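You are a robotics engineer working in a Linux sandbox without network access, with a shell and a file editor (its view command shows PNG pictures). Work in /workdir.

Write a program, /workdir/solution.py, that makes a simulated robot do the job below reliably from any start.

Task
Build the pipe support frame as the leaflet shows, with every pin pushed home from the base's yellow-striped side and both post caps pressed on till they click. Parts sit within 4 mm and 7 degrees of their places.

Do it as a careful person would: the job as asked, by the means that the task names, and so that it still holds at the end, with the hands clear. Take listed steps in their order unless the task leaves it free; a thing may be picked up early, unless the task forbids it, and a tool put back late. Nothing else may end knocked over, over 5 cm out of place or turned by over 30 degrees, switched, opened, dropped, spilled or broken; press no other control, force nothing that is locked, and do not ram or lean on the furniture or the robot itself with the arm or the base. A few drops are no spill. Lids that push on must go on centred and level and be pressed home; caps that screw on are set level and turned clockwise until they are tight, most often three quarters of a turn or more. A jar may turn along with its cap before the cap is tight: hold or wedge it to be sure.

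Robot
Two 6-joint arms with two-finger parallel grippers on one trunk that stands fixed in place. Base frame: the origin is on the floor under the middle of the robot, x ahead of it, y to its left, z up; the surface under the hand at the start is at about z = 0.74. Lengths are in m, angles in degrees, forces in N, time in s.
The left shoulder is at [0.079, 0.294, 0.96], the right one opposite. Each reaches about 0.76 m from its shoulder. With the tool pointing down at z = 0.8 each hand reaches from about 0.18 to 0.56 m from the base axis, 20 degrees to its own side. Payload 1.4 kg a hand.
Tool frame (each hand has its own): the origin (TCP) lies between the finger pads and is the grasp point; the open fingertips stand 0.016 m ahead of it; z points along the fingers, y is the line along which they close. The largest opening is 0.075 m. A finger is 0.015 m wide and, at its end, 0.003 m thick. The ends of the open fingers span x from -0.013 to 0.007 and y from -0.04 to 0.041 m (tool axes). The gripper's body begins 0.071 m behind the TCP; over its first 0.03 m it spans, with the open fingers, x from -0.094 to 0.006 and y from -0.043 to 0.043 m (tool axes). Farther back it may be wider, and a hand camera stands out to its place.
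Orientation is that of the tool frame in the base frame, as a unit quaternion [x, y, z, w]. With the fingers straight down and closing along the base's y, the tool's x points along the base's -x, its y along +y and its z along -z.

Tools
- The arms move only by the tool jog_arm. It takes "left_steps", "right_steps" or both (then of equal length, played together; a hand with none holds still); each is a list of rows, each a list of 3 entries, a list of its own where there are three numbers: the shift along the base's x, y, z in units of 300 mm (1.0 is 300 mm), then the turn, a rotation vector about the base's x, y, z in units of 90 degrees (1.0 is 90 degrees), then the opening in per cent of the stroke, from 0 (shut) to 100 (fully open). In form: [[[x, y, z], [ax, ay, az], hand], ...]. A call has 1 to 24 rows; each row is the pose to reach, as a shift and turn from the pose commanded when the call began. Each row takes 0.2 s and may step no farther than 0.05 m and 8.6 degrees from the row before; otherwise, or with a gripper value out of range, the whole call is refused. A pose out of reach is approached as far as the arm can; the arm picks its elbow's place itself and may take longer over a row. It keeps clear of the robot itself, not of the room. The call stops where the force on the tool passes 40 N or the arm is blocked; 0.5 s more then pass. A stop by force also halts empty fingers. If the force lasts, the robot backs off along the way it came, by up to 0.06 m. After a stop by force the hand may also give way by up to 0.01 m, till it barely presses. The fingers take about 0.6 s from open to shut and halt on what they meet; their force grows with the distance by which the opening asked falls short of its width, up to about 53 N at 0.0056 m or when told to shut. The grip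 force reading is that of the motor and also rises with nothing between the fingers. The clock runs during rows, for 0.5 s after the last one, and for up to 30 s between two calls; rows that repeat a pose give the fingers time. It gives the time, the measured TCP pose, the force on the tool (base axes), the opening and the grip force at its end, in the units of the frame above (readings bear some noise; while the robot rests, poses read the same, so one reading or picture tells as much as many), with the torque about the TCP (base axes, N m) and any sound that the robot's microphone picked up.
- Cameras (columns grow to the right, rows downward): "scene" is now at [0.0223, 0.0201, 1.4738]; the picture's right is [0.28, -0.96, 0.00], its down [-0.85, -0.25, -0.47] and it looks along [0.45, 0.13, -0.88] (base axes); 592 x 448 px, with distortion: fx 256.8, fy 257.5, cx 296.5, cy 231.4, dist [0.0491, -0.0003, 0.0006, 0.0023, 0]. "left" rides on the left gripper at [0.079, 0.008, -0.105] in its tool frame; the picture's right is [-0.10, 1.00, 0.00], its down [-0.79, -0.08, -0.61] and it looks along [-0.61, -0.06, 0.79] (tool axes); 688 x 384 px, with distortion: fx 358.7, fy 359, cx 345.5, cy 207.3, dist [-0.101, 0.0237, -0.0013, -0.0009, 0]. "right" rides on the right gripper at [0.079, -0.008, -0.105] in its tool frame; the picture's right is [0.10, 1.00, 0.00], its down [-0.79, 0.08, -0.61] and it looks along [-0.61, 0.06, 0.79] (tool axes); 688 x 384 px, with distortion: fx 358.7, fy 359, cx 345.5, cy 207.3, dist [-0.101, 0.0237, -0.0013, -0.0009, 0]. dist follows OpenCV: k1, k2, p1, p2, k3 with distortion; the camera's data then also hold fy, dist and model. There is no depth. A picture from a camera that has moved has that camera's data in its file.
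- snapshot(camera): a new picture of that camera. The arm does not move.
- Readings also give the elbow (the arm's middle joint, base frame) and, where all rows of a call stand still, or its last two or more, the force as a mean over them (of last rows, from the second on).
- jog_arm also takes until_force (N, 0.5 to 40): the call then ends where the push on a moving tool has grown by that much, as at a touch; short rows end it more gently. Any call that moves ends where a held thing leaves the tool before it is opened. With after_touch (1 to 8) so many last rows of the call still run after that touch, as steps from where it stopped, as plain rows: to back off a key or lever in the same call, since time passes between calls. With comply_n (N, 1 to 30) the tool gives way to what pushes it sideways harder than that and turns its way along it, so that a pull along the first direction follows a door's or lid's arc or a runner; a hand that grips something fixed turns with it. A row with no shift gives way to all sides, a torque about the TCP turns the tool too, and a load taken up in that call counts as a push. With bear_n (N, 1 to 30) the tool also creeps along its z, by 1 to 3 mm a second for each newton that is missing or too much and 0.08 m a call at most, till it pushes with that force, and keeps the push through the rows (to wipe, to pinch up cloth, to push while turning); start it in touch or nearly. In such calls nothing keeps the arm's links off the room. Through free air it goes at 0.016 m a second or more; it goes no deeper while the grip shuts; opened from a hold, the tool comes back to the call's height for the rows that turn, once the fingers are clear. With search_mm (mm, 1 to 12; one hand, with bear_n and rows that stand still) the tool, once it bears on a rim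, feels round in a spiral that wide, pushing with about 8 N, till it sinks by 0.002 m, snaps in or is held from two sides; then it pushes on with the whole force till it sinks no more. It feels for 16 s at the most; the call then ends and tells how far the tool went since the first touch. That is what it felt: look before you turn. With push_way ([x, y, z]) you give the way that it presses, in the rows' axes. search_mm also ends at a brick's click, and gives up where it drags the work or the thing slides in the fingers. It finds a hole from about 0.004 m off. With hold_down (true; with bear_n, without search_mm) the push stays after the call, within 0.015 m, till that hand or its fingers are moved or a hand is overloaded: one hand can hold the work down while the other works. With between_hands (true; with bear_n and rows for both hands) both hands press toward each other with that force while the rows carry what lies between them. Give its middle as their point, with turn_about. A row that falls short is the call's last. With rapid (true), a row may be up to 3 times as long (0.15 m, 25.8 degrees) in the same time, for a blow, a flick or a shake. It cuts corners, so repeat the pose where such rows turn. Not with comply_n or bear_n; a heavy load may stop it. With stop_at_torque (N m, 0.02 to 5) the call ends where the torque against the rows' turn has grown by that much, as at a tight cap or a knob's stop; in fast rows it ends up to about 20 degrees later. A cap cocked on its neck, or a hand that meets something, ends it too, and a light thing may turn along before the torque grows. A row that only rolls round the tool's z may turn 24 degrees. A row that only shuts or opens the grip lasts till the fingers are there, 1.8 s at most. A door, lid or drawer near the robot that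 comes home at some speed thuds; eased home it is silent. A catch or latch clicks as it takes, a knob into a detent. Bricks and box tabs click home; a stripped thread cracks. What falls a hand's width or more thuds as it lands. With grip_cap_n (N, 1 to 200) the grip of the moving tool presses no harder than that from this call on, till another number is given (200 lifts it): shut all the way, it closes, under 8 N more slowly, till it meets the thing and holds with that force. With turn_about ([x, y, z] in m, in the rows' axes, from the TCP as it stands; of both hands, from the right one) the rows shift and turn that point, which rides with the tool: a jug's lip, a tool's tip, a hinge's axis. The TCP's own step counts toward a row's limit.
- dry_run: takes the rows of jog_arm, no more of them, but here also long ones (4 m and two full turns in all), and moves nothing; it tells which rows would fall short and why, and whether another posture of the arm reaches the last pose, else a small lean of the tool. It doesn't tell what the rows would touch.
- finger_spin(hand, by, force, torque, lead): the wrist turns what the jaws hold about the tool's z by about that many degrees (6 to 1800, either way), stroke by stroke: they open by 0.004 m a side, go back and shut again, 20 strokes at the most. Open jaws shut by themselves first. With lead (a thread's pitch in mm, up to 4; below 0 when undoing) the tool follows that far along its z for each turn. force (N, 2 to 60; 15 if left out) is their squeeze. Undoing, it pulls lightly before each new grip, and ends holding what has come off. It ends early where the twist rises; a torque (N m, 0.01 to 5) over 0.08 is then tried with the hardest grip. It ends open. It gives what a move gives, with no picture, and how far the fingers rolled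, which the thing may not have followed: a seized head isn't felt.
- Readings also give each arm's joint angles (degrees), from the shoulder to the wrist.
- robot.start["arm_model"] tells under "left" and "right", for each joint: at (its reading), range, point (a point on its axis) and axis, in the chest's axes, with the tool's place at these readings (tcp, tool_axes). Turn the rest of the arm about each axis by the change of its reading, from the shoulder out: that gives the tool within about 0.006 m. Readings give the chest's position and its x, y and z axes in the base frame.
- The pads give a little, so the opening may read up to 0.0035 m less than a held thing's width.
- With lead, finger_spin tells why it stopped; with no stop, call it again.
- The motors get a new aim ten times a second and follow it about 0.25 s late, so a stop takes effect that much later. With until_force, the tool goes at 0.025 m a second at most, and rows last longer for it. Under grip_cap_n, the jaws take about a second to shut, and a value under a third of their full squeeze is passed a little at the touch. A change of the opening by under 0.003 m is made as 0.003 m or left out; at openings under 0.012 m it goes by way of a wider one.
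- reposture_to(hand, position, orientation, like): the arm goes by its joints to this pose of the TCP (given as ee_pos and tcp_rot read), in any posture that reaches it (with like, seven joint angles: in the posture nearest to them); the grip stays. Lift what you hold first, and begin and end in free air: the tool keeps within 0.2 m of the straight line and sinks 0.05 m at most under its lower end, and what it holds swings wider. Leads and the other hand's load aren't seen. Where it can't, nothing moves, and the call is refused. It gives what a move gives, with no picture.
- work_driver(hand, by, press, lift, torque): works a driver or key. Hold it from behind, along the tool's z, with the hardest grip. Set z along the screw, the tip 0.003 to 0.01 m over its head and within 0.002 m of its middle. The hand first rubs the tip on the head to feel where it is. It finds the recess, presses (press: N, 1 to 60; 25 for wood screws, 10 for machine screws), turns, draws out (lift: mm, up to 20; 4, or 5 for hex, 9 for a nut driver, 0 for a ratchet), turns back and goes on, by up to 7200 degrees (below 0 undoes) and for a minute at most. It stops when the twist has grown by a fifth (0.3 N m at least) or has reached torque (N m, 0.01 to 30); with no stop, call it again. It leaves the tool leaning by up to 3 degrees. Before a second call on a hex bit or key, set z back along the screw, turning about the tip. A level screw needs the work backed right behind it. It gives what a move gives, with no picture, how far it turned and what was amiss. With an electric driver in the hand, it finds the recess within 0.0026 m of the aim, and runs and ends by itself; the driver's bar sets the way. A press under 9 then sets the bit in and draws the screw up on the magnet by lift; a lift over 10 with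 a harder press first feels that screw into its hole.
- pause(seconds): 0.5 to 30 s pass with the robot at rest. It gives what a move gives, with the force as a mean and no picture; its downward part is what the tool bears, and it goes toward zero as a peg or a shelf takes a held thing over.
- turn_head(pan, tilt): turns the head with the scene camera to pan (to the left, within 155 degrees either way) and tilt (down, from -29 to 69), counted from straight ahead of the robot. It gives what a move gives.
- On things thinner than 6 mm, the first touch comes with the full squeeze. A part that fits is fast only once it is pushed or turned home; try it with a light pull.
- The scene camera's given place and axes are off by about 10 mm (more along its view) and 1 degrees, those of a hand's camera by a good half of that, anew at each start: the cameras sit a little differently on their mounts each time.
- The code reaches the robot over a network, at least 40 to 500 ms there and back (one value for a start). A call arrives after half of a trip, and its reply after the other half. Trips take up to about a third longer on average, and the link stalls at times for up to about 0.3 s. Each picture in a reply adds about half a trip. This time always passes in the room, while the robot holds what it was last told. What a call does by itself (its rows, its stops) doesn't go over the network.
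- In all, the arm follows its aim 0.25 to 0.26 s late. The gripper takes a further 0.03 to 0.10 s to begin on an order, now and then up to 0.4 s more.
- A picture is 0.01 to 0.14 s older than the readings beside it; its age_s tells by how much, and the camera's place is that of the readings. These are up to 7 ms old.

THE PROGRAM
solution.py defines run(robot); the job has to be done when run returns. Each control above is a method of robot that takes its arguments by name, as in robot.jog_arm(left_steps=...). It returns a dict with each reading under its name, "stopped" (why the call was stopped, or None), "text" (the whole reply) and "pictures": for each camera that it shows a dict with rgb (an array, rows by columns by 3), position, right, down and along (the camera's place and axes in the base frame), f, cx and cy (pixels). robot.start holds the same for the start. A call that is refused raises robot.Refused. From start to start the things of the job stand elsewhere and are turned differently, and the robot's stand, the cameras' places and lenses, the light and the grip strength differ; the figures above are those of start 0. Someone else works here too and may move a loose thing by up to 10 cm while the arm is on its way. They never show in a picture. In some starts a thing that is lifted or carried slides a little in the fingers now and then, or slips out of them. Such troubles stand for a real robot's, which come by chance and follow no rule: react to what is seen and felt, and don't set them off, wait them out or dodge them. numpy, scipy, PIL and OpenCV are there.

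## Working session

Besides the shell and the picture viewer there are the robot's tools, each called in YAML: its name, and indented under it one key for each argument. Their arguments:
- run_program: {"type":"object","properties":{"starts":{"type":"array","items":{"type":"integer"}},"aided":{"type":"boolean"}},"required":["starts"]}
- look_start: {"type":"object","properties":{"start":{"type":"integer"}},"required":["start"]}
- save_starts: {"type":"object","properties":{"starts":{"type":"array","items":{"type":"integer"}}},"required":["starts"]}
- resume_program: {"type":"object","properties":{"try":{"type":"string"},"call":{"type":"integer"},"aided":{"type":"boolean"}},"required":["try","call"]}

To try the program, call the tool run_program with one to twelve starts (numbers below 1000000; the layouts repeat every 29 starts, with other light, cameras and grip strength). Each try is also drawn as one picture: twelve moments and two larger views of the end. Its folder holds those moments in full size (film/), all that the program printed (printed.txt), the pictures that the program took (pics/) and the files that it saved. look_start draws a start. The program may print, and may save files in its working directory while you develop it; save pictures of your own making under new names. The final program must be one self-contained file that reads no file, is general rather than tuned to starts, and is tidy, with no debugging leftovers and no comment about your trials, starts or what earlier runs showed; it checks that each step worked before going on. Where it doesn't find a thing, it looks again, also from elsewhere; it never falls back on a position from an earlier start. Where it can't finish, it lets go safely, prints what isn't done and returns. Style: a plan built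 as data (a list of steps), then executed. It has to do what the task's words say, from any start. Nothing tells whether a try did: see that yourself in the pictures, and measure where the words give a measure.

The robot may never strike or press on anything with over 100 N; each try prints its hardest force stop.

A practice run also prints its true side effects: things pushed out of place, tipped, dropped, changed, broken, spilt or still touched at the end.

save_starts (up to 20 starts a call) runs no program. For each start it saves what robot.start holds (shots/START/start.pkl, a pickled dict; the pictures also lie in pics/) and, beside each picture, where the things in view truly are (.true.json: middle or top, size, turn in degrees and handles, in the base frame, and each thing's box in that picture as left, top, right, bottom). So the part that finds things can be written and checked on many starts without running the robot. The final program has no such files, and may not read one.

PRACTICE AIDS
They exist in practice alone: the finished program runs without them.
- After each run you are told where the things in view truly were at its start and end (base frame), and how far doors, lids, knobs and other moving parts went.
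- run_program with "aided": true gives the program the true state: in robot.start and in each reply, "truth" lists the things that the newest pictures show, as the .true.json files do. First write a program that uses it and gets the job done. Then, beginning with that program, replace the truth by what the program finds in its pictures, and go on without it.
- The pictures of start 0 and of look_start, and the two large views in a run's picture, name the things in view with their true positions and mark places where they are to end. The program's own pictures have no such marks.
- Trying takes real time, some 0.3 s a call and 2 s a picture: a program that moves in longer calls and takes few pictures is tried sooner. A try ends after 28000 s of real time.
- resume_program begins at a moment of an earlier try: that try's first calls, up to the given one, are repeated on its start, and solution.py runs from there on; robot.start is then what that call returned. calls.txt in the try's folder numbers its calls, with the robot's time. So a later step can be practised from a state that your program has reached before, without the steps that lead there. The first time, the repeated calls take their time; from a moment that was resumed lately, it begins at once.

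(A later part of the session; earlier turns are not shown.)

```bash
cd /workdir; cat src/70_handle.py
```

```text
# ---------------------------------------------------------------- taking parts up and putting them down

ON_TABLE = spread((1, 1, 0.2), (0.05, 0.05, 1))
NUDGED = spread((25, 25, 0.3), (0.05, 0.05, 12))
GRIPPED = spread((1, 0.4, 1), (0.6, 1.2, 0.6))
CANTED = spread((2, 1, 2), (4, 2.4, 3))
SLID = spread((5, 0.5, 5), (1, 7, 1))
LIFTS = np.array([shift(z=z) for z in (0.02, 0.012, 0.005)])
HANDY = 0.42
LAST_STRETCH = 8 * MM
JOLTS = np.array([pose(np.array((x, y, 0)) * MM, EZ * turn * DEG) for x, y, turn in
                  ((0, 0, 0), (6, 0, 3), (-6, 0, -3), (0, 6, -3), (0, -6, 3))])
SHOVE = 0.036
SHOVE_WAYS = np.array(turns_about(EZ, 16))[:, :3, 0]
SHOVE_GAPS = np.array([0, 4, 12, 18, 24, 30, 38]) * MM
SHOVE_TOOLS = np.array([tool_turn(yaw, lean) @ pose(-FINGERTIP)
                        for yaw in range(-150, 181, 30) for lean in (-24, -12, 0, 25, 50)])


@dataclass
class Grasp:
    """A way to take a part: the indices are those of pick_costs."""
    cost: float
    arm: Arm
    part: Thing
    cants: np.ndarray
    hold: int
    twin: int
    cant: int
    way: int


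def carrying_cants(part):
    return LEVEL if part.kind == "pin" else CANTS


def drags(place):
    """Short shifts that bring a part nearer to where the hands work best, the most telling first."""
    way = np.sign(HANDY - place[0, 3])
    return np.array([shift(way * length * np.cos(turn * DEG), length * np.sin(turn * DEG))
                     for length in (0.036, 0.026, 0.016) for turn in (0, -40, 40)])


def handles(part, place):
    """The points at which a part is best shoved, by a fingertip behind them or hooked in."""
    for limits in part.shape.bulk:
        middle = apply(place, limits.mean(axis=1))
        for height in (-2 * MM, np.diff(limits).min() / 2 - 7 * MM):
            yield np.r_[middle[:2], np.clip(middle[2] + height, TABLE + 3 * MM, TABLE + 0.035)]


class Handler:
    """Handles loose parts. While it is `tight` it makes do with less leeway round the hands."""

    def __init__(self, bench):
        self.bench, self.belief = bench, bench.belief
        self.work_area, self.tight = [], False

    def picks(self, arm, part, place, chosen, cants, but=()):
        """pick_costs for a part, were it at place and some things not there. Holds that have failed cost more."""
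        obstacles = self.bench.obstacles(arm, [part, *but], [(place, part.shape.bulk)], arms=False)
        grips = GRIPS[part.kind]
        costs = pick_costs(arm, grips, place, obstacles, chosen, cants, MM if self.tight else LEEWAY)
        tools = grips.twins @ grips.holds[:, None]
        for tool in (tool for hand, tool in part.tried if hand is arm):
            costs += 2 * np.exp(-(((tools - tool) * [2, 2, 2, 40]) ** 2).sum(axis=(2, 3)))[..., None, None]
        return costs

    def choose(self, part, later=None, place=None, but=(), cants=LEVEL):
        """The cheapest grasp of a part, given what each arm's holds cost later on, or None."""
        grasps, own = [], GRIPS[part.kind].costs
        place = self.bench.place(part) if place is None else place
        for arm, costs in (later or dict.fromkeys(self.bench.arms, 0 * own)).items():
            if np.isfinite(costs).any():
                total = self.picks(arm, part, place, np.isfinite(costs), cants, but)
                total += (costs + own)[:, None, None, None]
                grasps.append(Grasp(total.min(), arm, part, cants, *np.unravel_index(total.argmin(), total.shape)))
        return min((grasp for grasp in grasps if np.isfinite(grasp.cost)), key=lambda grasp: grasp.cost, default=None)

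    def approach(self, grasp):
        """The tool's poses from the grasp outwards."""
        grips = GRIPS[grasp.part.kind]
        sweeps = pick_sweeps(self.bench.place(grasp.part), grips.holds[[grasp.hold]], grips.twins, grasp.cants)
        return sweeps[0, grasp.twin, grasp.cant, grasp.way]

    def is_upright_cap(self, part):
        return part.kind == "cap" and self.bench.place(part)[2, 2] > 0.9

    def suppose_upturned(self, cap):
        place = self.bench.place(cap) @ RESTS["cap"][1]
        self.bench.put(cap, None, place, in_axes(place, 9 * ON_TABLE))

    def feel_top(self, grasp):
        """Pinches the top of a cap, which looks much the same either way up, to make sure that it is the wide head."""
        arm, tool, opening = grasp.arm, self.approach(grasp)[0], grasp.arm.opening
        top = apply(self.bench.place(grasp.part), CAP_HEIGHT * MM * EZ)
        arm.settle(shift(z=top[2] - 5 * MM - apply(tool, FINGER_END)[:, 2].min()) @ tool, 0.8)
        arm.set_grip(0, touching=True)
        width = arm.width
        arm.set_grip(opening, touching=True)
        if abs(width - PLUG_WIDTH) < 7.5:
            self.suppose_upturned(grasp.part)
            raise Setback("a cap stands on its head")

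    def confirm(self, arm, part):
        """Measures a part that is about to be taken, and makes sure that it still lies as the grasp was planned."""
        before = self.bench.place(part)
        self.belief.loosen(part, in_axes(before, ON_TABLE))
        if not self.bench.look(arm, part, in_axes(before, NUDGED / (16 if part.kind == "pin" else 1))):
            if self.is_upright_cap(part):
                self.suppose_upturned(part)
                if self.bench.look(arm, part, in_axes(before, NUDGED / 9)):
                    raise Setback("a cap stands on its head")
            part.credit = -1
            raise Setback(f"a {part.kind} isn't where it was")
        distance, angle = gap(before, self.bench.place(part))
        if distance > 0.01 or angle > 8:
            part.tried = []
            raise Setback(f"a {part.kind} has moved")

    def close_on(self, grasp):
        """Shuts the fingers on a part; gives by what step the pads are off their aim."""
        arm, part, grips = grasp.arm, grasp.part, GRIPS[grasp.part.kind]
        self.bench.other(arm).park()
        part.tried.append((arm, grips.twins[grasp.twin] @ grips.holds[grasp.hold]))
        roomy = arm.room(self.bench.obstacles(arm), arm.solve(self.approach(grasp)[3:]), STROKE)[0] > 8 * MM
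        arm.reopen(STROKE if roomy else grips.widths[grasp.hold] + PLAY)
        arm.travel(self.approach(grasp)[3])
        self.confirm(arm, part)
        arm.opening = grips.widths[grasp.hold] + PLAY
        arm.glide(self.approach(grasp)[3])
        arm.glide(self.approach(grasp)[2])
        if self.bench.measure(self.bench.snap(arm), part) is False:
            self.confirm(arm, part)
        arm.glide(self.approach(grasp)[1], 4)
        if self.is_upright_cap(part):
            self.feel_top(grasp)
        arm.settle(self.approach(grasp)[0], 0.8)
        off = step_between(self.approach(grasp)[0] @ pose(PAD), arm.tool @ pose(PAD))
        if np.linalg.norm(off[:3]) > 4 * MM:
            self.bench.bumped([arm])
            raise Setback(f"something keeps the fingers off a {part.kind}")
        arm.set_grip(0, touching=True)
        return off

    def take(self, grasp):
        """Grips a part and lifts it."""
        arm, part, grips = grasp.arm, grasp.part, GRIPS[grasp.part.kind]
        off = self.close_on(grasp)
        if abs(arm.width - grips.widths[grasp.hold]) > 5:
            raise Setback(f"the {part.kind} isn't between the fingers")
        hold = nudge(grips.holds[grasp.hold] @ pose(PAD), off * [1, 0, 1, 0, 1, 0]) @ pose(-PAD)
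        self.lift(arm, part, hold, CANTED if grasp.cant else GRIPPED)
        part.tried.pop()

    def pluck(self, grasp):
        """Takes up a part by feel alone, with the fingers wide open."""
        arm = grasp.arm
        self.bench.other(arm).park()
        arm.reopen(STROKE)
        arm.travel(self.approach(grasp)[3])
        arm.glide(self.approach(grasp)[0], 4)
        arm.set_grip(0, touching=True)
        self.lift(arm, grasp.part, GRIPS[grasp.part.kind].holds[grasp.hold], SLID)

    def lift(self, arm, part, hold, doubt):
        self.bench.put(part, arm, inverse(hold), spread(0, 0))
        self.loosen_load(arm, doubt)
        for lifted in LIFTS @ arm.tool:
            if joint_slack(arm.solve(lifted)) > 1:
                arm.glide(lifted, 5)
                break
        arm.withdraw()
        self.check_load(arm, [self.bench.snap(arm)])

    def about_pads(self, arm, cov):
        """A covariance of the load's pose in the fingers, given in tool axes about the pads, in the load's axes."""
        to_load = adjoint(inverse(self.belief.means[arm.load]) @ pose(PAD))
        return to_load @ cov @ to_load.T

    def loosen_load(self, arm, cov):
        self.belief.loosen(arm.load, self.about_pads(arm, cov))

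    def check_load(self, arm, pictures):
        """Measures how the load sits in the fingers, where it may have slid; gives whether it sits as it did."""
        if arm.width < 8:
            raise Setback(f"the {arm.load.kind} has slipped out")
        self.loosen_load(arm, SLID / 400)
        slid = self.bench.follow(pictures, arm.load, self.about_pads(arm, SLID))
        return any([self.bench.measure(picture, arm.load) for picture in pictures]) and not slid

    def elbow_room(self, part, places, avoid=()):
        """How far a part at some places would be from other things and boxes, the stand and the table's edges."""
        others = self.bench.bodies(thing for thing in self.bench.things if thing is not part)
        obstacles = Obstacles([(shift(0.03, 0, -0.05), ROOM[:1]), *self.bench.keep_out, *others, *avoid])
        corners = np.vstack([list(itertools.product(*limits)) for limits in part.shape.bulk])
        flat = places.reshape(-1, 4, 4)
        room = self.bench.table_room(apply(flat, corners)).min(axis=1) + 0.01
        room[room > 0] = np.minimum(room[room > 0], obstacles.room([(flat[room > 0], part.shape.skin, 0)]))
        return room.reshape(places.shape[:-2])

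    def spots(self, part, rest, avoid):
        """Free places for a part to rest in, by spot and turn; the spots nearest to it come first."""
        here = self.bench.place(part)[:3, 3]
        grid = np.array([(x, y, TABLE) for x in np.arange(0.21, 0.64, 0.02) for y in np.arange(-0.6, 0.6, 0.02)])
        grid = grid[np.argsort(np.linalg.norm(grid - here, axis=1))]
        places = shifts(grid)[:, None] @ np.array(turns_about(EZ, 8)) @ rest
        found, free = [], self.elbow_room(part, places, avoid) > 0.022
        for i in np.flatnonzero(free.any(axis=1)):
            if all(np.linalg.norm(grid[i] - grid[j]) > 0.055 or (free[i] & ~free[j]).any() for j in found):
                found.append(i)
        return [places[i][free[i]] for i in found]

    def set_down(self, arm, place):
        """Puts the load down on the table."""
        part = arm.load
        arm.travel(shift(z=HOVER + LAST_STRETCH) @ place @ inverse(self.belief.means[part]))
        self.check_load(arm, [self.bench.snap(arm)])
        goal = place @ inverse(self.belief.means[part])
        arm.glide(shift(z=LAST_STRETCH) @ goal)
        arm.probe(goal, -EZ, np.arange(4, -16, -2.5) * MM, [PAD])
        arm.set_grip(arm.width + 12)
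        self.bench.put(part, None, place, in_axes(place, 4 * ON_TABLE))
        arm.withdraw()
        arm.reopen(STROKE)
        self.bench.look(arm, part, in_axes(place, NUDGED / 9))

    def move(self, part, rests, suits=None, avoid=()):
        """Moves a part to the nearest free place that suits(place); gives whether there is one that a hand can do."""
        grips, here, cants = GRIPS[part.kind], self.bench.place(part), carrying_cants(part)
        picks = {arm: self.picks(arm, part, here, grips.every, cants).min(axis=(1, 2, 3)) + grips.costs
                 for arm in self.bench.arms}
        arms = sorted((arm for arm in picks if np.isfinite(picks[arm].min())), key=lambda arm: picks[arm].min())
        for rest, more, arm in itertools.product(rests, (self.work_area, []), arms):
            obstacles = self.bench.obstacles(arm, [part], arms=False)
            for places in self.spots(part, rest, [*avoid, *more])[:40]:
                later = put_costs(arm, grips, places, -EZ, LAST_STRETCH, obstacles, picks[arm] < picks[arm].min() + 5)
                totals = (later + picks[arm][:, None]).min(axis=0)
                for i in np.argsort(totals):
                    if np.isfinite(totals[i]) and (suits is None or suits(places[i])):
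                        self.take(self.choose(part, {arm: later[:, i]}, cants=cants))
                        self.set_down(arm, places[i])
                        return True
        return False

    def drag_out(self, part):
        """Drags a part out of a spot where the jaws can't close squarely on it; gives whether a hand can."""
        grasp = self.choose(part, cants=AWKWARD)
        if not grasp:
            return False
        arm, tools, opening = grasp.arm, self.approach(grasp), GRIPS[part.kind].widths[grasp.hold] + PLAY
        pads, steps = pose(apply(tools[0], PAD)), drags(self.bench.place(part))
        moves = steps @ pads @ spin(EZ, AWKWARD[grasp.cant, 1]) @ inverse(pads)
        obstacles = self.bench.obstacles(arm, [part], arms=False)
        free = obstacles.room([(shift(z=0.008) @ moves @ self.bench.place(part), part.shape.skin, 0)]) > 0.007
        free &= np.isfinite(arm.rate(steps[:, None] @ tools, obstacles, opening))
        if free.any():
            self.close_on(grasp)
            arm.glide(steps[free][0] @ arm.tool, 4, touching=True)
            arm.set_grip(opening)
            place = moves[free][0] @ self.bench.place(part)
            self.bench.put(part, None, place, in_axes(place, 9 * ON_TABLE))
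            arm.withdraw()
            self.bench.look(arm, part, in_axes(place, NUDGED / 9))
        return free.any()

    def free(self, part):
        """Makes a part that no hand can take free to be taken; gives whether there was anything to do."""
        others = [other for other in self.bench.things if other.loose and other is not part]
        place = self.bench.place(part)
        if self.choose(part, cants=carrying_cants(part)):
            return False
        grasp, room = self.choose(part, but=others, cants=carrying_cants(part)), []
        if not grasp:
            if self.drag_out(part):
                return True
            grasp, room = self.choose(part, but=others, cants=AWKWARD), [(drags(place)[0] @ place, part.shape.bulk)]
        room = room + grasp.arm.swept(self.approach(grasp)) if grasp else []
        in_the_way = [other for other in self.bench.loose_in(room) if other is not part]
        in_the_way.sort(key=lambda other: gap(self.bench.place(other), place)[0])
        return any(self.move(other, RESTS[other.kind][:2], avoid=room) for other in in_the_way)

    def shoves(self, part):
        """The ways to shove a part towards more room: each one's cost, its arm, and its poses from the end back."""
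        place = self.bench.place(part)
        ahead = shifts(SHOVE * SHOVE_WAYS[:, None] * np.array([0, 0.5, 1, 2])[:, None]) @ place
        rooms = self.elbow_room(part, ahead)
        merits = (rooms - 0.3 * np.abs(ahead[..., 0, 3] - HANDY)) @ [-3, 1, 1, 1]
        good = (merits > 5 * MM) & (rooms[:, 1:3].min(axis=1) > min(rooms[0, 0], 0) - 2 * MM)
        walls = np.array([np.sort(solid.corners, axis=0)[[0, -1]].T for solid in part.shape.solids])
        for (way, merit), arm in itertools.product(zip(SHOVE_WAYS[good], merits[good]), self.bench.arms):
            others, with_part = (self.bench.obstacles(arm, [part], more, arms=False) for more in ([], [(place, walls)]))
            for point, behind in itertools.product(handles(part, place), SHOVE_GAPS):
                tools = pose(point - behind * way) @ SHOVE_TOOLS
                runs = ways_out(tools, 0.04)[:, 2]
                strokes = shifts(way * np.linspace(max(behind, 0.022) + SHOVE / 2, 0.01, 3)[:, None]) @ tools[:, None]
                costs = arm.rate(runs, with_part, 0, MM)
                if np.isfinite(costs.min()):
                    costs += arm.rate(strokes, others, 0, MM) + 50 * (behind + point[2] - merit)
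                    best = costs.argmin()
                    if np.isfinite(costs[best]):
                        yield costs[best], arm, strokes[best, 0], *runs[best, ::3]

    def shove_out(self, parts):
        """Shoves one of some parts out of a spot where no hand can take it. They all need another look then."""
        for part in parts:
            part.distrust()
        for part in parts:
            shoves = [] if self.choose(part) else self.shoves(part)
            if best := min(shoves, key=lambda shove: shove[0], default=None):
                _, arm, end, start, hover = best
                self.bench.other(arm).park()
                arm.reopen(0)
                arm.travel(hover)
                arm.retreat = hover
                arm.glide(start, 4)
                arm.glide(end, 4, touching=True)
                self.bench.put(part, None, pose(SHOVE * unit((end - start)[:3, 3])) @ self.bench.place(part), NUDGED)
                arm.retreat = end @ inverse(start) @ hover
                return

    def clear(self, bodies, but=()):
        """Moves the loose parts, but for some, out of some boxes."""
        for _ in range(12):
            in_the_way = [part for part in self.bench.loose_in(bodies) if part not in but]
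            if not in_the_way:
                return
            in_the_way.sort(key=lambda part: -np.ptp(part.shape.skin, axis=0).max())
            if not any(self.move(part, RESTS[part.kind][:2], avoid=bodies) for part in in_the_way):
                if not any(self.free(part) for part in in_the_way):
                    break
        self.shove_out(in_the_way)
        raise Setback(f"a {in_the_way[0].kind} can't be moved out of the way")

    def suits(self, part, later, place):
        """Whether a part that is put down at about place can be taken with a hold that will do later on."""
        middle = pose(place[:3, 3])
        return all(self.choose(part, later, jolted) for jolted in middle @ JOLTS @ inverse(middle) @ place)

    def righter_rests(self, part):
        """The ways to rest that are more upright than the way a part lies."""
        return [rest for rest in RESTS[part.kind] if rest[2, 2] > self.bench.place(part)[2, 2] + 0.5]

    def ready_to_right(self, part):
        """Moves a part to where a hand can take it so as to lay it more upright; gives whether it has."""
        grips = GRIPS[part.kind]
        places = [place for rest in self.righter_rests(part) for turned in self.spots(part, rest, [])[:40:6]
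                  for place in turned]
        if not places:
            return False
        later = {arm: put_costs(arm, grips, np.array(places), -EZ, LAST_STRETCH,
                                self.bench.obstacles(arm, [part], arms=False), grips.every).min(axis=1)
                 for arm in self.bench.arms}
        return self.move(part, RESTS[part.kind], partial(self.suits, part, later))

    def lay_anew(self, parts, later):
        """Makes a step to lay one of some parts so that a hold suits both there and later on; gives whether it has."""
        if not any(np.isfinite(costs).any() for costs in later.values()):
            return False
        remedies = (lambda part: self.move(part, RESTS[part.kind], partial(self.suits, part, later)),
                    lambda part: self.move(part, self.righter_rests(part)), self.ready_to_right, self.free)
        return any(remedy(part) for remedy in remedies for part in parts)

    def unload(self, arm):
        """Puts down what the hand holds, in any way that it can rest, or else tilted as it is."""
        part, hold = arm.load, inverse(self.belief.means[arm.load])
        obstacles, tilted = self.bench.obstacles(arm), pose(turn=self.bench.place(part)[:3, :3])
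        rests = [*RESTS[part.kind], shift(z=-apply(tilted, part.shape.skin)[:, 2].min()) @ tilted]
        for rest, avoid, least in itertools.product(rests, (self.work_area, []), (LEEWAY, 0)):
            for places in self.spots(part, rest, avoid):
                places = (places[:, None] @ GRIPS[part.kind].twins).reshape(-1, 4, 4)
                costs = arm.rate(put_sweeps(places, -EZ, LAST_STRETCH, hold[None])[0], obstacles, arm.width + 10, least)
                if np.isfinite(costs.min()):
                    return self.set_down(arm, places[costs.argmin()])
        raise Setback(f"no place to put the {part.kind} down")
```

```bash
cd /workdir; cat src/75_base.py src/85_plan.py src/40_belief.py
```

```text
# ---------------------------------------------------------------- sliding the base into a good place

SOCKET_HOLDS = [(side, shift(side * POST_X * MM, 0, 0.046) @ tool_turn(turn, lean) @ pose(-PAD),
                 ((lean - 10) / 40) ** 2)
                for side in (-1, 1) for turn in (0, 90, 180, 270) for lean in (-10, 10, 30, 45)]
SOCKET_OPENING = 2 * SOCKET_HALF + 20
FOOTPRINT = np.array([((-140, 140), (-55, 55), (0, 200))]) * MM
WORK_AREA = np.array([((-170, 170), (-120, 100), (0, 200))]) * MM


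def flat_pose(x, y, yaw):
    return shift(x, y, TABLE) @ spin(EZ, yaw)


def flat_line(*corners):
    """Poses on the table through some corners (x, y, yaw), close together."""
    legs = [np.linspace(a, b, 2 + int(np.linalg.norm((b - a) / [0.012, 0.012, 6])))[1:]
            for a, b in zip(np.array(corners), np.array(corners[1:]))]
    return np.array([flat_pose(*point) for point in np.vstack([corners[:1], *legs])])


def beads_of(arm, joints):
    """Balls that cover an arm and its hand at each posture: their middles and their radii."""
    frames = arm.frames(joints)
    hand = [(6, np.array(lattice((-70, -15), (-22, 22), [-65]) + [(-15, 0, -15)]) * MM, 0.036)]
    parts = [(joint, points[::2], radius) for joint, points, radius in arm.limbs] + hand
    middles = [apply(frames[:, joint], points) for joint, points, _ in parts]
    return np.hstack(middles), np.hstack([[radius] * len(points) for _, points, radius in parts])


@dataclass
class Haul:
    """A stretch of the base's way, with each arm's hold in the base's axes."""
    path: np.ndarray
    holds: dict


class Mover:
    """Slides the heavy base over the table, one hand on each socket."""

    def __init__(self, bench, base):
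        self.bench, self.base = bench, base

    def stands_at(self, site):
        distance, angle = gap(self.bench.place(self.base), flat_pose(*site))
        return distance < 0.012 and angle < 4

    def hauls(self, path):
        """Splits a way into the fewest stretches that the hands can do without a new grip, or gives None."""
        obstacles = self.bench.obstacles(but=[self.base, *(thing for thing in self.bench.things if thing.loose)])
        tools = path @ np.array([hold for _, hold, _ in SOCKET_HOLDS])[:, None]
        sweeps = np.stack([tools, shift(z=0.035) @ tools], axis=2).reshape(-1, 2, 4, 4)
        left, right = self.bench.arms
        costs = [arm.rate(sweeps, obstacles, SOCKET_OPENING, 0.012, 0.03).reshape(tools.shape[:2])
                 for arm in (left, right)]
        balls = [[beads_of(arm, arm.solve(run)) if np.isfinite(cost).any() else None for run, cost in zip(tools, rated)]
                 for arm, rated in zip((left, right), costs)]
        pairs = {}
        for (i, a), (j, b) in itertools.product(enumerate(SOCKET_HOLDS), repeat=2):
            cost = costs[0][i] + costs[1][j] + a[2] + b[2]
            live = np.isfinite(cost)
            if a[0] != b[0] and live.any():
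                (here, near), (there, far) = balls[0][i], balls[1][j]
                distances = np.linalg.norm(here[live, :, None] - there[live, None], axis=3)
                apart = (distances - near[:, None] - far).min(axis=(1, 2))
                cost[live] += np.where(apart > 0.025, np.clip(2 - apart / 0.03, 0, None), np.inf)
                pairs[i, j] = cost
        best = {0: (0, [])}
        for start in range(len(path) - 1):
            for (i, j), cost in pairs.items() if start in best else ():
                worst = np.maximum.accumulate(cost[start:])
                for end in start + 1 + np.flatnonzero(np.isfinite(worst[1:])):
                    total = best[start][0] + 5 + worst[end - start]
                    if total < best.get(end, (np.inf,))[0]:
                        haul = Haul(path[start:end + 1], {left: SOCKET_HOLDS[i][1], right: SOCKET_HOLDS[j][1]})
                        best[end] = total, best[start][1] + [haul]
        return best.get(len(path) - 1, (np.inf, None))

    def plan(self, goal):
        """The hauls that bring the base to goal (x, y, yaw), turning it on a free patch where need be."""
        place = self.bench.place(self.base)
        start = np.array([*place[:2, 3], heading(place)])
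        least = min(0.012, self.bench.gap_to_fixtures(self.base, place) - 2 * MM)
        turn, ways = wrap(goal[2] - start[2]), []
        for yaw in start[2] + np.array([turn, turn - 360 * np.sign(turn)][:1 + (abs(turn) > 120)]):
            end = (*goal[:2], yaw)
            ways.append(flat_line(start, end))
            for x, y in itertools.product((0.34, 0.37, 0.4, 0.43), goal[1] + np.array([-0.06, -0.03, 0, 0.03, 0.06])):
                ways.append(flat_line(start, (x, y, start[2]), (x, y, yaw), end))
        ways = [(len(path) / 8 + 2 * len(self.bench.loose_in([(step, FOOTPRINT) for step in path])), path)
                for path in ways if self.bench.gap_to_fixtures(self.base, path) > least]
        plans = []
        for cost, path in sorted(ways, key=lambda way: way[0]):
            more, hauls = self.hauls(path)
            if hauls:
                plans.append((cost + more, hauls))
            if len(plans) == 3:
                break
        if not plans:
            raise Setback("the hands can't bring the base into place")
        return min(plans, key=lambda plan: plan[0])[1]

    def swept(self, hauls):
        """The boxes that the base and the hands pass through."""
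        bodies = [(step, FOOTPRINT) for haul in hauls for step in haul.path]
        for haul in hauls:
            for arm, hold in haul.holds.items():
                bodies += arm.swept(haul.path[::2] @ hold)
        return bodies

    def felt(self, haul):
        """The base's pose on the table, (x, y, yaw), as the hands that hold it tell."""
        own = np.array([apply(hold, PAD) for hold in haul.holds.values()])
        pads = np.array([apply(arm.tool, PAD) for arm in haul.holds])
        yaw = (np.arctan2(*(pads[1] - pads[0])[1::-1]) - np.arctan2(*(own[1] - own[0])[1::-1])) / DEG
        return np.array([*pads.mean(axis=0)[:2], yaw])

    def lead(self, haul, path):
        self.bench.jog({arm: arm.solve(path @ hold) for arm, hold in haul.holds.items()}, touching=True)

    def haul(self, haul):
        """Grips both sockets, slides the base along a stretch, and lets go."""
        bench, base = self.bench, self.base
        for arm in bench.arms:
            arm.park()
        for arm, hold in haul.holds.items():
            arm.reopen(STROKE)
            arm.travel(shift(z=0.035) @ bench.place(base) @ hold)
            self.find_again(arm)
        for arm, hold in haul.holds.items():
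            arm.opening = SOCKET_OPENING
            arm.retreat = shift(z=0.035) @ bench.place(base) @ hold
            arm.glide(arm.retreat)
            arm.settle(bench.place(base) @ hold, 1.5)
        for arm in haul.holds:
            arm.set_grip(0, touching=True)
            if abs(arm.width - 2 * SOCKET_HALF) > 5:
                raise Setback("the fingers miss the base's socket")
        path = haul.path.copy()
        fade = np.linspace(1, 0, len(path))[:, None] * step_between(path[0], bench.place(base))
        path = np.array([nudge(step, off) for step, off in zip(path, fade)])
        try:
            self.lead(haul, np.array([step for a, b in zip(path, path[1:]) for step in line_between(a, b, 5, 2.1)]))
            aim = path[-1]
            for _ in range(4):
                miss = step_between(flat_pose(*self.felt(haul)), path[-1]) * [1, 1, 0, 0, 0, 1]
                if np.linalg.norm(miss[:3]) < 3 * MM and abs(miss[5]) < 1.5 * DEG:
                    break
                aim, before = nudge(aim, 0.8 * miss), aim
                self.lead(haul, line_between(before, aim, 4, 2))
        finally:
            place = flat_pose(*self.felt(haul))
            bench.put(base, None, place, spread((4, 4, 0.2), (0.05, 0.05, 2)))
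            self.lead(haul, np.array([place] * 3))
            for arm in haul.holds:
                arm.set_grip(SOCKET_OPENING)
                arm.glide(shift(z=0.035) @ arm.tool)
                arm.retreat = None
        for arm in haul.holds:
            arm.set_grip(STROKE)
            bench.look(arm, base, NUDGED / 9)

    def find_again(self, arm):
        before = self.bench.place(self.base)
        if not self.bench.look(arm, self.base, NUDGED / 4) or gap(before, self.bench.place(self.base))[0] > 0.02:
            self.base.credit = 0
            raise Setback("the base isn't where it was")


# ---------------------------------------------------------------- the plan

@dataclass
class Step:
    name: str
    action: object
    recovery: tuple     # what is done before each new try
    tries: int = 8


def make_plan(builder, surveyor):
    afresh = builder.let_go, surveyor.look_round
    return [Step("find the parts", surveyor.first_look, ()),
            Step("calibrate the arms", surveyor.calibrate, (builder.let_go, surveyor.first_look)),
            Step("look at each part from close by", surveyor.look_closer, afresh),
            Step("set the base up with its striped side to the robot", builder.set_up_base, afresh),
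            *(Step(f"fit the {slot.name}", partial(builder.mount, slot), (*afresh, builder.set_up_base))
              for slot in builder.slots),
            *(Step(f"check the {slot.name}", partial(builder.mount, slot), afresh)
              for kind in ("pin", "cradle") for slot in builder.slots if slot.kind == kind),
            Step("clear the hands", builder.let_go, ())]


def attempt(step, setbacks):
    """Carries a step out, starting afresh after each setback; gives whether it is done."""
    for count in range(step.tries):
        try:
            for action in (*(step.recovery if count else ()), step.action):
                action()
            return True
        except setbacks as why:
            print(f"{step.name}: {why}")
    return False


def run(robot):
    bench = Bench(robot)
    plan = make_plan(Builder(bench, leaflet_slots()), Surveyor(bench))
    setbacks = Setback, robot.Refused, np.linalg.LinAlgError
    for index, step in enumerate(plan):
        if not attempt(step, setbacks):
            attempt(plan[-1], setbacks)
            print("Not done: " + "; ".join(step.name for step in plan[index:]))
            return
    print("The frame is built.")


# ---------------------------------------------------------------- what is known, and how well

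class Guess:
    """A pose, with how it depends on the unknowns of the belief."""

    def __init__(self, mean, slope):
        self.mean, self.slope = mean, slope

    def __matmul__(self, other):
        if isinstance(other, Guess):
            return Guess(self.mean @ other.mean, adjoint(inverse(other.mean)) @ self.slope + other.slope)
        return Guess(self.mean @ other, adjoint(inverse(other)) @ self.slope)

    def inverse(self):
        return Guess(inverse(self.mean), -adjoint(self.mean) @ self.slope)


class Belief:
    """A Kalman filter over named poses: the flaws of the arms and cameras, and the parts' places."""

    def __init__(self):
        self.means, self.slots = {}, {}
        self.cov = np.zeros((0, 0))

    def set(self, name, mean, cov):
        if name not in self.slots:
            self.slots[name] = slice(len(self.cov), len(self.cov) + 6)
            self.cov = np.pad(self.cov, (0, 6))
        slot = self.slots[name]
        self.cov[slot, :] = self.cov[:, slot] = 0
        self.cov[slot, slot] = cov
        self.means[name] = mean

    def loosen(self, name, cov):
        self.cov[self.slots[name], self.slots[name]] += cov

    def fade(self, name, keep, cov):
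        """Lets a passing error die down to the share `keep`; a new one of covariance cov takes its place."""
        slot = self.slots[name]
        self.cov[slot, :] *= keep
        self.cov[:, slot] *= keep
        self.cov[slot, slot] += (1 - keep ** 2) * cov
        self.means[name] = nudge(np.eye(4), keep * step_between(np.eye(4), self.means[name]))

    def fixed(self, mean):
        return Guess(mean, np.zeros((6, len(self.cov))))

    def __getitem__(self, name):
        guess = self.fixed(self.means[name])
        guess.slope[:, self.slots[name]] = np.eye(6)
        return guess

    def doubt(self, guess):
        return guess.slope @ self.cov @ guess.slope.T

    def doubt_after(self, guess, slope, noise):
        """The doubt that a measurement of this slope and noise would leave."""
        across = guess.slope @ self.cov @ slope.T
        return self.doubt(guess) - across @ np.linalg.solve(slope @ self.cov @ slope.T + noise, across.T)

    def learn(self, guess, found, floor):
        """Takes in a fit of the pose that `guess` stands for; floor is the least error a fit has."""
        soften = np.linalg.inv(np.eye(6) + found.info @ floor)
        info = soften @ found.info
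        pull = soften @ found.pull + info @ step_between(guess.mean, found.place)
        across = self.cov @ guess.slope.T
        gain = across @ np.linalg.inv(np.eye(6) + info @ guess.slope @ across)
        change = gain @ pull
        self.cov -= gain @ info @ across.T
        self.cov = (self.cov + self.cov.T) / 2
        for name, slot in self.slots.items():
            self.means[name] = nudge(self.means[name], change[slot])
```

```bash
cd /workdir; cat src/30_fit.py; cat tools/rl.py tools/n tools/dv tools/res.py; ls tools runs | head -150
```

```text
# ---------------------------------------------------------------- fitting shapes to pictures

class Picture:
    """A camera's picture, with the lens model and the solids that stand in the way."""

    def __init__(self, data, arm=None):
        self.arm = arm
        self.rgb = np.ascontiguousarray(data["rgb"])
        self.smooth = cv2.GaussianBlur(self.rgb.astype(np.float32), (0, 0), 0.6)
        self.size = np.array(self.rgb.shape[1::-1])
        self.focal = np.array([data["f"], data.get("fy", data["f"])])
        self.centre = np.array([data["cx"], data["cy"]]) - 0.5
        self.dist = np.array(data.get("dist", np.zeros(5)), float)
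        axes = np.column_stack([data["right"], data["down"], data["along"]])
        self.given = pose(data["position"], Rotation.from_matrix(axes).as_matrix())
        self.blockers = []

    def project(self, points):
        depth = np.maximum(points[..., 2], 1e-3)
        x, y = points[..., 0] / depth, points[..., 1] / depth
        k1, k2, p1, p2, k3 = self.dist
        r2 = np.minimum(x * x + y * y, 4.0)
        radial = 1 + r2 * (k1 + r2 * (k2 + r2 * k3))
        return np.stack([x * radial + 2 * p1 * x * y + p2 * (r2 + 2 * x * x),
                         y * radial + 2 * p2 * x * y + p1 * (r2 + 2 * y * y)], axis=-1) * self.focal + self.centre

    def rays(self, pixels):
        matrix = np.array([[self.focal[0], 0, self.centre[0]], [0, self.focal[1], self.centre[1]], [0, 0, 1]])
        flat = cv2.undistortPoints(np.asarray(pixels, float).reshape(-1, 1, 2), matrix, self.dist)[:, 0]
        return np.column_stack([flat, np.ones(len(flat))])

    def shows(self, points, border=4):
        """Which points (camera axes) lie in the picture with nothing known in front of them."""
        pixels = self.project(points)
        keep = (points[:, 2] > 0.02) & (pixels > border).all(1) & (pixels < self.size - 1 - border).all(1)
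        for place, solids, margin in self.blockers:
            back = inverse(place)
            local = apply(back, points)
            for solid in solids:
                keep[keep] = ~solid.hides(back[:3, 3], local[keep], margin)
        return keep

    def sample(self, pixels, image=None):
        image = self.smooth if image is None else image
        pixels = pixels.astype(np.float32)
        return cv2.remap(image, pixels[..., 0], pixels[..., 1], cv2.INTER_LINEAR, borderMode=cv2.BORDER_REPLICATE)


class Outline:
    """The edges of a shape as they would show in a picture with the shape at `place` (camera axes)."""

    def __init__(self, picture, shape, place):
        at, tangent, out, cue, trust, edge = shape.seen_from(inverse(place)[:3, 3])
        keep = picture.shows(apply(place, at))
        self.share = keep.mean() if len(keep) else 0.0
        self.picture, self.place = picture, place
        self.at, self.cue, self.trust, self.edge = at[keep], cue[keep], trust[keep], edge[keep]
        self.pixels = self.pixels_at(place)
        along = unit(picture.project(apply(place, self.at + 1e-4 * tangent[keep])) - self.pixels)
        self.normal = along[:, ::-1] * [1, -1]
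        outward = picture.project(apply(place, self.at + 1e-4 * out[keep])) - self.pixels
        self.normal *= np.where((outward * self.normal).sum(1) < 0, -1, 1)[:, None]
        self.flaw = 0.25 ** 2 + (0.15 * MM * picture.focal[0] / apply(place, self.at)[:, 2]) ** 2
        self.weight = self.trust / (0.5 ** 2 + self.flaw * np.bincount(self.edge)[self.edge] / 2)

    def pixels_at(self, place):
        return self.picture.project(apply(place, self.at))

    def offsets(self, place):
        """How far each point moves along its normal, in pixels, if the shape stands at place."""
        return ((self.pixels_at(place) - self.pixels) * self.normal).sum(1)

    def jacobian(self):
        return np.column_stack([self.offsets(nudge(self.place, 1e-5 * e)) for e in np.eye(6)]) / 1e-5

    def profiles(self, reach):
        """Edge strength (about 1 for a plain edge) along each point's normal, every half pixel."""
        steps = np.arange(-reach - 0.5, reach + 1, 0.5)
        line = self.pixels[:, None] + steps[None, :, None] * self.normal[:, None]
        along = self.normal[:, None, ::-1] * [1, -1]
        before, middle, after = (self.picture.sample(line + k * along) for k in (-1.5, 0, 1.5))
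        colour = (before + middle + after) / 3
        inward = colour[:, :-2] - colour[:, 2:]
        cued = np.maximum((inward * CUES[self.cue][:, None]).sum(2), 0)
        slope = np.where(self.cue[:, None] == ANY, np.linalg.norm(inward, axis=2), cued)
        askew = np.linalg.norm(after - before, axis=2)[:, 1:-1] / 3
        straight = slope ** 2 / (slope ** 2 + 2 * askew ** 2 + 1e-6)
        scale = 3.0 + 0.05 * colour[:, 1:-1].mean(2)
        return steps[1:-1], slope, slope * straight / scale

    def candidates(self, reach, count=4):
        """The strongest edges across each point: their offsets in pixels and their merits in 0..1."""
        steps, slope, strength = self.profiles(reach)
        low, mid, high = slope[:, :-2], slope[:, 1:-1], slope[:, 2:]
        peaks = np.where((mid >= low) & (mid > high), strength[:, 1:-1], 0)
        where = steps[1:-1] + 0.25 * (high - low) / np.maximum(2 * mid - low - high, 1e-6)
        best = np.argsort(-peaks, axis=1)[:, :count]
        peaks = np.take_along_axis(peaks, best, 1)
        merit = peaks ** 2 / (peaks ** 2 + 0.6 ** 2) * (peaks / (peaks[:, :1] + 1e-6)) ** 0.25
        return np.where(peaks > 0, np.take_along_axis(where, best, 1), 1e3), merit


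@dataclass
class Fit:
    """A fitted pose, what the picture says about it (info, pull), and the share of its edges that show.

    Its freedom is the log of the number of unlike poses among which it was sought.
    """
    place: np.ndarray
    info: np.ndarray = field(default_factory=lambda: np.zeros((6, 6)))
    pull: np.ndarray = field(default_factory=lambda: np.zeros(6))
    support: float = 0.0
    points: int = 0
    surprise: float = 0.0
    freedom: float = 0.0

    @property
    def worth(self):
        return self.support - 0.004 * self.surprise


def settle(picture, shape, start, prior, cov, reaches=(6, 3, 2.5)):
    """Draws a shape's edges onto the picture's, from `start`, against a prior belief (prior, cov).

    Blur and glare make outlines swell or shrink, so a seventh unknown stands for that.
    """
    place = start
    for reach in reaches:
        outline = Outline(picture, shape, place)
        if len(outline.at) < 8:
            return Fit(start)
        found, merit = outline.candidates(reach)
        jacobian = np.column_stack([outline.jacobian(), outline.trust == 1])
        stiffness = np.linalg.inv(block_diag(cov, outline.flaw.mean()))
        back, step = np.r_[step_between(place, prior), 0], np.zeros(7)
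        leeway = np.minimum((jacobian[:, :6] @ cov * jacobian[:, :6]).sum(1, keepdims=True), reach ** 2 / 4 - 1)
        for part in (1, 0.5, 0.25, 0.1, 0, 0):
            match = merit * np.exp(-0.5 * (found - (jacobian @ step)[:, None]) ** 2 / (0.8 ** 2 + part * leeway))
            share = match / (match.sum(1, keepdims=True) + 0.15)
            info = (jacobian.T * (outline.weight * share.sum(1))) @ jacobian
            pull = jacobian.T @ (outline.weight * (share * np.where(share > 0, found, 0)).sum(1))
            step = np.linalg.solve(info + stiffness, pull + stiffness @ back)
        place = nudge(place, step[:6])
    hits = (merit * np.exp(-0.5 * (found - (jacobian @ step)[:, None]) ** 2)).max(1)
    off = step_between(prior, place)
    swell = info[:6, 6] / (info[6, 6] + stiffness[6, 6])
    info, pull = info[:6, :6] - np.outer(swell, info[6, :6]), pull[:6] - swell * pull[6]
    return Fit(place, info, pull - info @ step[:6], np.average(hits, weights=outline.trust), len(hits),
               off @ stiffness[:6, :6] @ off)


def fit(picture, shape, prior, cov, tries=3):
    """Finds a shape near where it is believed to be (camera axes), anywhere within that belief."""
    outline = Outline(picture, shape, prior)
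    if len(outline.at) < 8:
        return Fit(prior)
    root = np.linalg.cholesky(cov)
    moves = outline.jacobian() @ root
    _, sizes, ways = np.linalg.svd(moves / np.sqrt(len(moves)), full_matrices=False)
    if sizes[0] < 1.2:
        return settle(picture, shape, prior, prior, cov)
    reach = int(np.clip(3.5 * np.linalg.norm(moves, axis=1).max(), 6, 70))
    steps, _, strength = outline.profiles(reach)
    merit = (strength ** 2 / (strength ** 2 + 1.0)).astype(np.float32)
    rng = np.random.default_rng(0)
    draws = np.vstack([np.zeros(6), rng.normal(size=(2500, 6)) * 1.3 * np.minimum(sizes / 2, 1)]) @ ways
    rows = np.arange(len(moves))
    for blur in np.geomspace(max(sizes[0] / 3, 1.0), 1.0, 4):
        soft = cv2.GaussianBlur(cv2.dilate(merit, np.ones((1, 2 * int(blur) + 1))), (0, 1), 2 * blur)
        index = np.clip(np.rint((draws @ moves.T - steps[0]) * 2).astype(int), 0, len(steps) - 1)
        score = soft[rows, index] @ outline.trust / outline.trust.sum() - 0.003 * (draws ** 2).sum(1)
        kept = []
        for i in np.argsort(-score)[:400]:
            if all(np.linalg.norm(ways @ (draws[i] - other) * sizes) > 1.5 * blur for other in kept):
                kept.append(draws[i])
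                if len(kept) == 10:
                    break
        jitter = rng.normal(size=(120, 6)) * np.minimum(0.7 * blur / sizes, 0.6) @ ways
        draws = (np.array(kept)[:, None] + np.vstack([np.zeros(6), jitter])).reshape(-1, 6)
    fits = [settle(picture, shape, nudge(prior, root @ draw), prior, cov) for draw in kept[:tries]]
    return replace(max(fits, key=lambda found: found.worth), freedom=np.log(np.maximum(sizes, 1)).sum())
import sys,pickle,glob,numpy as np
sys.path.insert(0,'/workdir/tools')
from dev import *
np.set_printoptions(precision=1,suppress=True,linewidth=200)
def load(run):
    d=glob.glob(f'/workdir/runs/{int(run):03d}_*')[0] if '_' not in str(run) else '/workdir/runs/'+run
    return pickle.load(open(d+'/log.pkl','rb'))
def rd(r,n): return pose(r[n+'_ee_pos'],Rotation.from_quat(r[n+'_tcp_rot']).as_matrix())
import dev
class _U(pickle.Unpickler):
    def persistent_load(s,i):
        if i.startswith('S:'): return SHAPES[i[2:]]
        if i.startswith('C:'): return getattr(dev,i[2:])
        return (lambda p:np.ones(p.shape[:-1],bool)) if i=='lambda' else None
def state(run,n):
    B,loc=_U(open(f'/workdir/runs/{run}/state_{n}.pkl','rb')).load()
    B.tight=getattr(B,'tight',False)
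    for t in B.bench.things: t.lie=getattr(t,'lie',None)
    return B,loc
def plan_view(bench,extra=(),pts=(),name='a'):
    S=900; im=np.full((int(.85*S),int(1.5*S),3),255,np.uint8); px=lambda p:np.c_[(.75-p[:,1])*S,(.9-p[:,0])*S].astype(np.int32)
    def dr(bodies,col,t=1):
        for P,bulk in bodies:
            for b in bulk: cv2.polylines(im,[cv2.convexHull(px(apply(P,list(itertools.product(*b)))))],True,col,t)
    dr(extra,(200,200,255)); dr([(np.eye(4),ROOM[:1])]+bench.keep_out,(150,150,150)); dr(bench.bodies(bench.things),(0,0,0),2)
    for p in pts: cv2.circle(im,tuple(px(np.array([p]))[0].tolist()),3,(0,160,0),-1)
    cv2.imwrite(f'/workdir/view/{name}.png',cv2.resize(im,None,fx=.7,fy=.7,interpolation=cv2.INTER_AREA))
def fresh(b):
    for a in b.bench.arms: a.parking=shift(0.16,0.5*a.side,1.0)@tool_turn(60*a.side,10)
    return b
def sighting_at(b,L,i):
    """sighting of logged snapshot call i (1-based) with the arms as they stood then"""
    C=L['calls']; bench=b.bench; r=[c[2] for c in C[:i] if 'left_ee_pos' in c[2]][-1]
    for a in bench.arms: a.take_in(r); a.command=a.joints
    name=C[i-1][1]['camera']; arm={'scene':None,'left':bench.arms[0],'right':bench.arms[1]}[name]
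    p=Picture(C[i-1][2]['pictures'][name],arm); bench.lenses[name]=p
    if arm:
        for t in bench.things:
            if t.credit>0 and t.kind!='leaflet': bench.measure(p,t)
    sv=Surveyor(bench); sv.upset=True; sv.casts[arm]=colour_cast(p); return sv,sv.sight(p)
#!/bin/bash
# tools/n RUNDIR from to [all]
if [ -z "$4" ]; then grep -v "   fit " /workdir/runs/$1/notes.txt; else cat /workdir/runs/$1/notes.txt; fi | awk -F'[][]' -v a=$2 -v b=$3 '($2>=a && $2<=b)' | cut -c1-170
#!/bin/bash
cd /workdir; tools/build.sh tools/tail.py tools/svlog.py tools/svrep.py "$@"; tools/py -c "compile(open('solution.py').read(),'s','exec')"

# ---- resume from a dumped state: RES=(run, n) set in a file after this one
class _U(pickle.Unpickler):
    def persistent_load(s,i):
        if i.startswith('S:'): return SHAPES[i[2:]]
        if i.startswith('C:'): return globals()[i[2:]]
        return (lambda p:np.ones(p.shape[:-1],bool)) if i=='lambda' else None
def revive(robot):
    builder,_=_U(open(f'/workdir/runs/{RES[0]}/state_{RES[1]}.pkl','rb')).load()
    bench=builder.bench; bench.robot=robot; BENCH.append(bench); BUILDER.append(builder)
    builder.tight=getattr(builder,'tight',False)
    for t in bench.things: t.lie=getattr(t,'lie',None)
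    import json
    sv=Surveyor(bench)
    for c,arm in (('scene',None),('left',bench.arms[0]),('right',bench.arms[1])):
        d=__import__('glob').glob(f'/workdir/runs/*_{RES[0].split("_")[1]}/pics/000_{c}.json'); d=sorted(d)[0][:-5]
        sv.casts[arm]=colour_cast(Picture(dict(json.load(open(d+'.json')),rgb=cv2.imread(d+'.png')[...,::-1]),arm))
    return builder,sv
def go_on(robot):
    builder,sv=revive(robot); plan=make_plan(builder,sv); setbacks=(Setback,robot.Refused)
    first=next((5+i for i,s in enumerate(builder.slots) if not s.part),5+len(builder.slots))
    builder.let_go(); sv.look_round()
    for index,step in enumerate(plan[first:RES[2] if len(RES)>2 else None],first):
        if not attempt(step,setbacks):
            attempt(plan[-1],setbacks); print('Not done: '+step.name); return
    print('The frame is built.')
_run=go_on
runs:
002_start1
004_start0
005_start8
006_start26
006_start37
006_start8
007_start8
008_start8
009_start26
010_start13
013_start29
013_start30
013_start33
015_start58
015_start68
015_start73
016_start102
016_start61
016_start63
016_start64
016_start66
016_start70
017_start87
017_start94
017_start96
017_start98
018_start101
018_start116
018_start123
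018_start125
018_start131
018_start97
019_start117
019_start118
019_start119
019_start120
019_start145
019_start160
020_start150
020_start151
020_start153
020_start174
020_start177
020_start189
021_start174
022_start203
022_start206
022_start208
022_start218
022_start228
022_start231
023_start215
023_start216
023_start219
023_start220
023_start221
023_start222
023_start223
024_start251
024_start253
024_start254
024_start255
024_start256
024_start258
024_start259
028_start1006
029_start1005
029_start1016
029_start1044
029_start280
029_start282
029_start287
030_start1007
030_start1052
030_start1053
030_start1057
030_start290
030_start316
031_start320
031_start321
031_start322
031_start323
031_start325
031_start326
031_start329
031_start330
031_start331
031_start333
031_start334
031_start337
032_start321
033_start321
034_start321
035_start321
036_start337
037_start337
038_start348
038_start349
038_start350
038_start351
038_start352
038_start353
038_start354
038_start355
038_start356
038_start357
038_start358
038_start359
039_start355
040_start355
041_start360
041_start361
041_start362
041_start363
041_start364
041_start365
041_start366
041_start367
041_start368
041_start369
041_start370
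041_start371
042_start372
042_start373
042_start374
042_start375
042_start376
042_start377
043_start373
044_start373
045_start378
045_start379
045_start380
045_start381
045_start382
045_start383
045_start384
045_start385
046_start386
046_start387
046_start388
046_start389
046_start390
046_start391
046_start392
046_start393
046_start394
046_start395
046_start396
```

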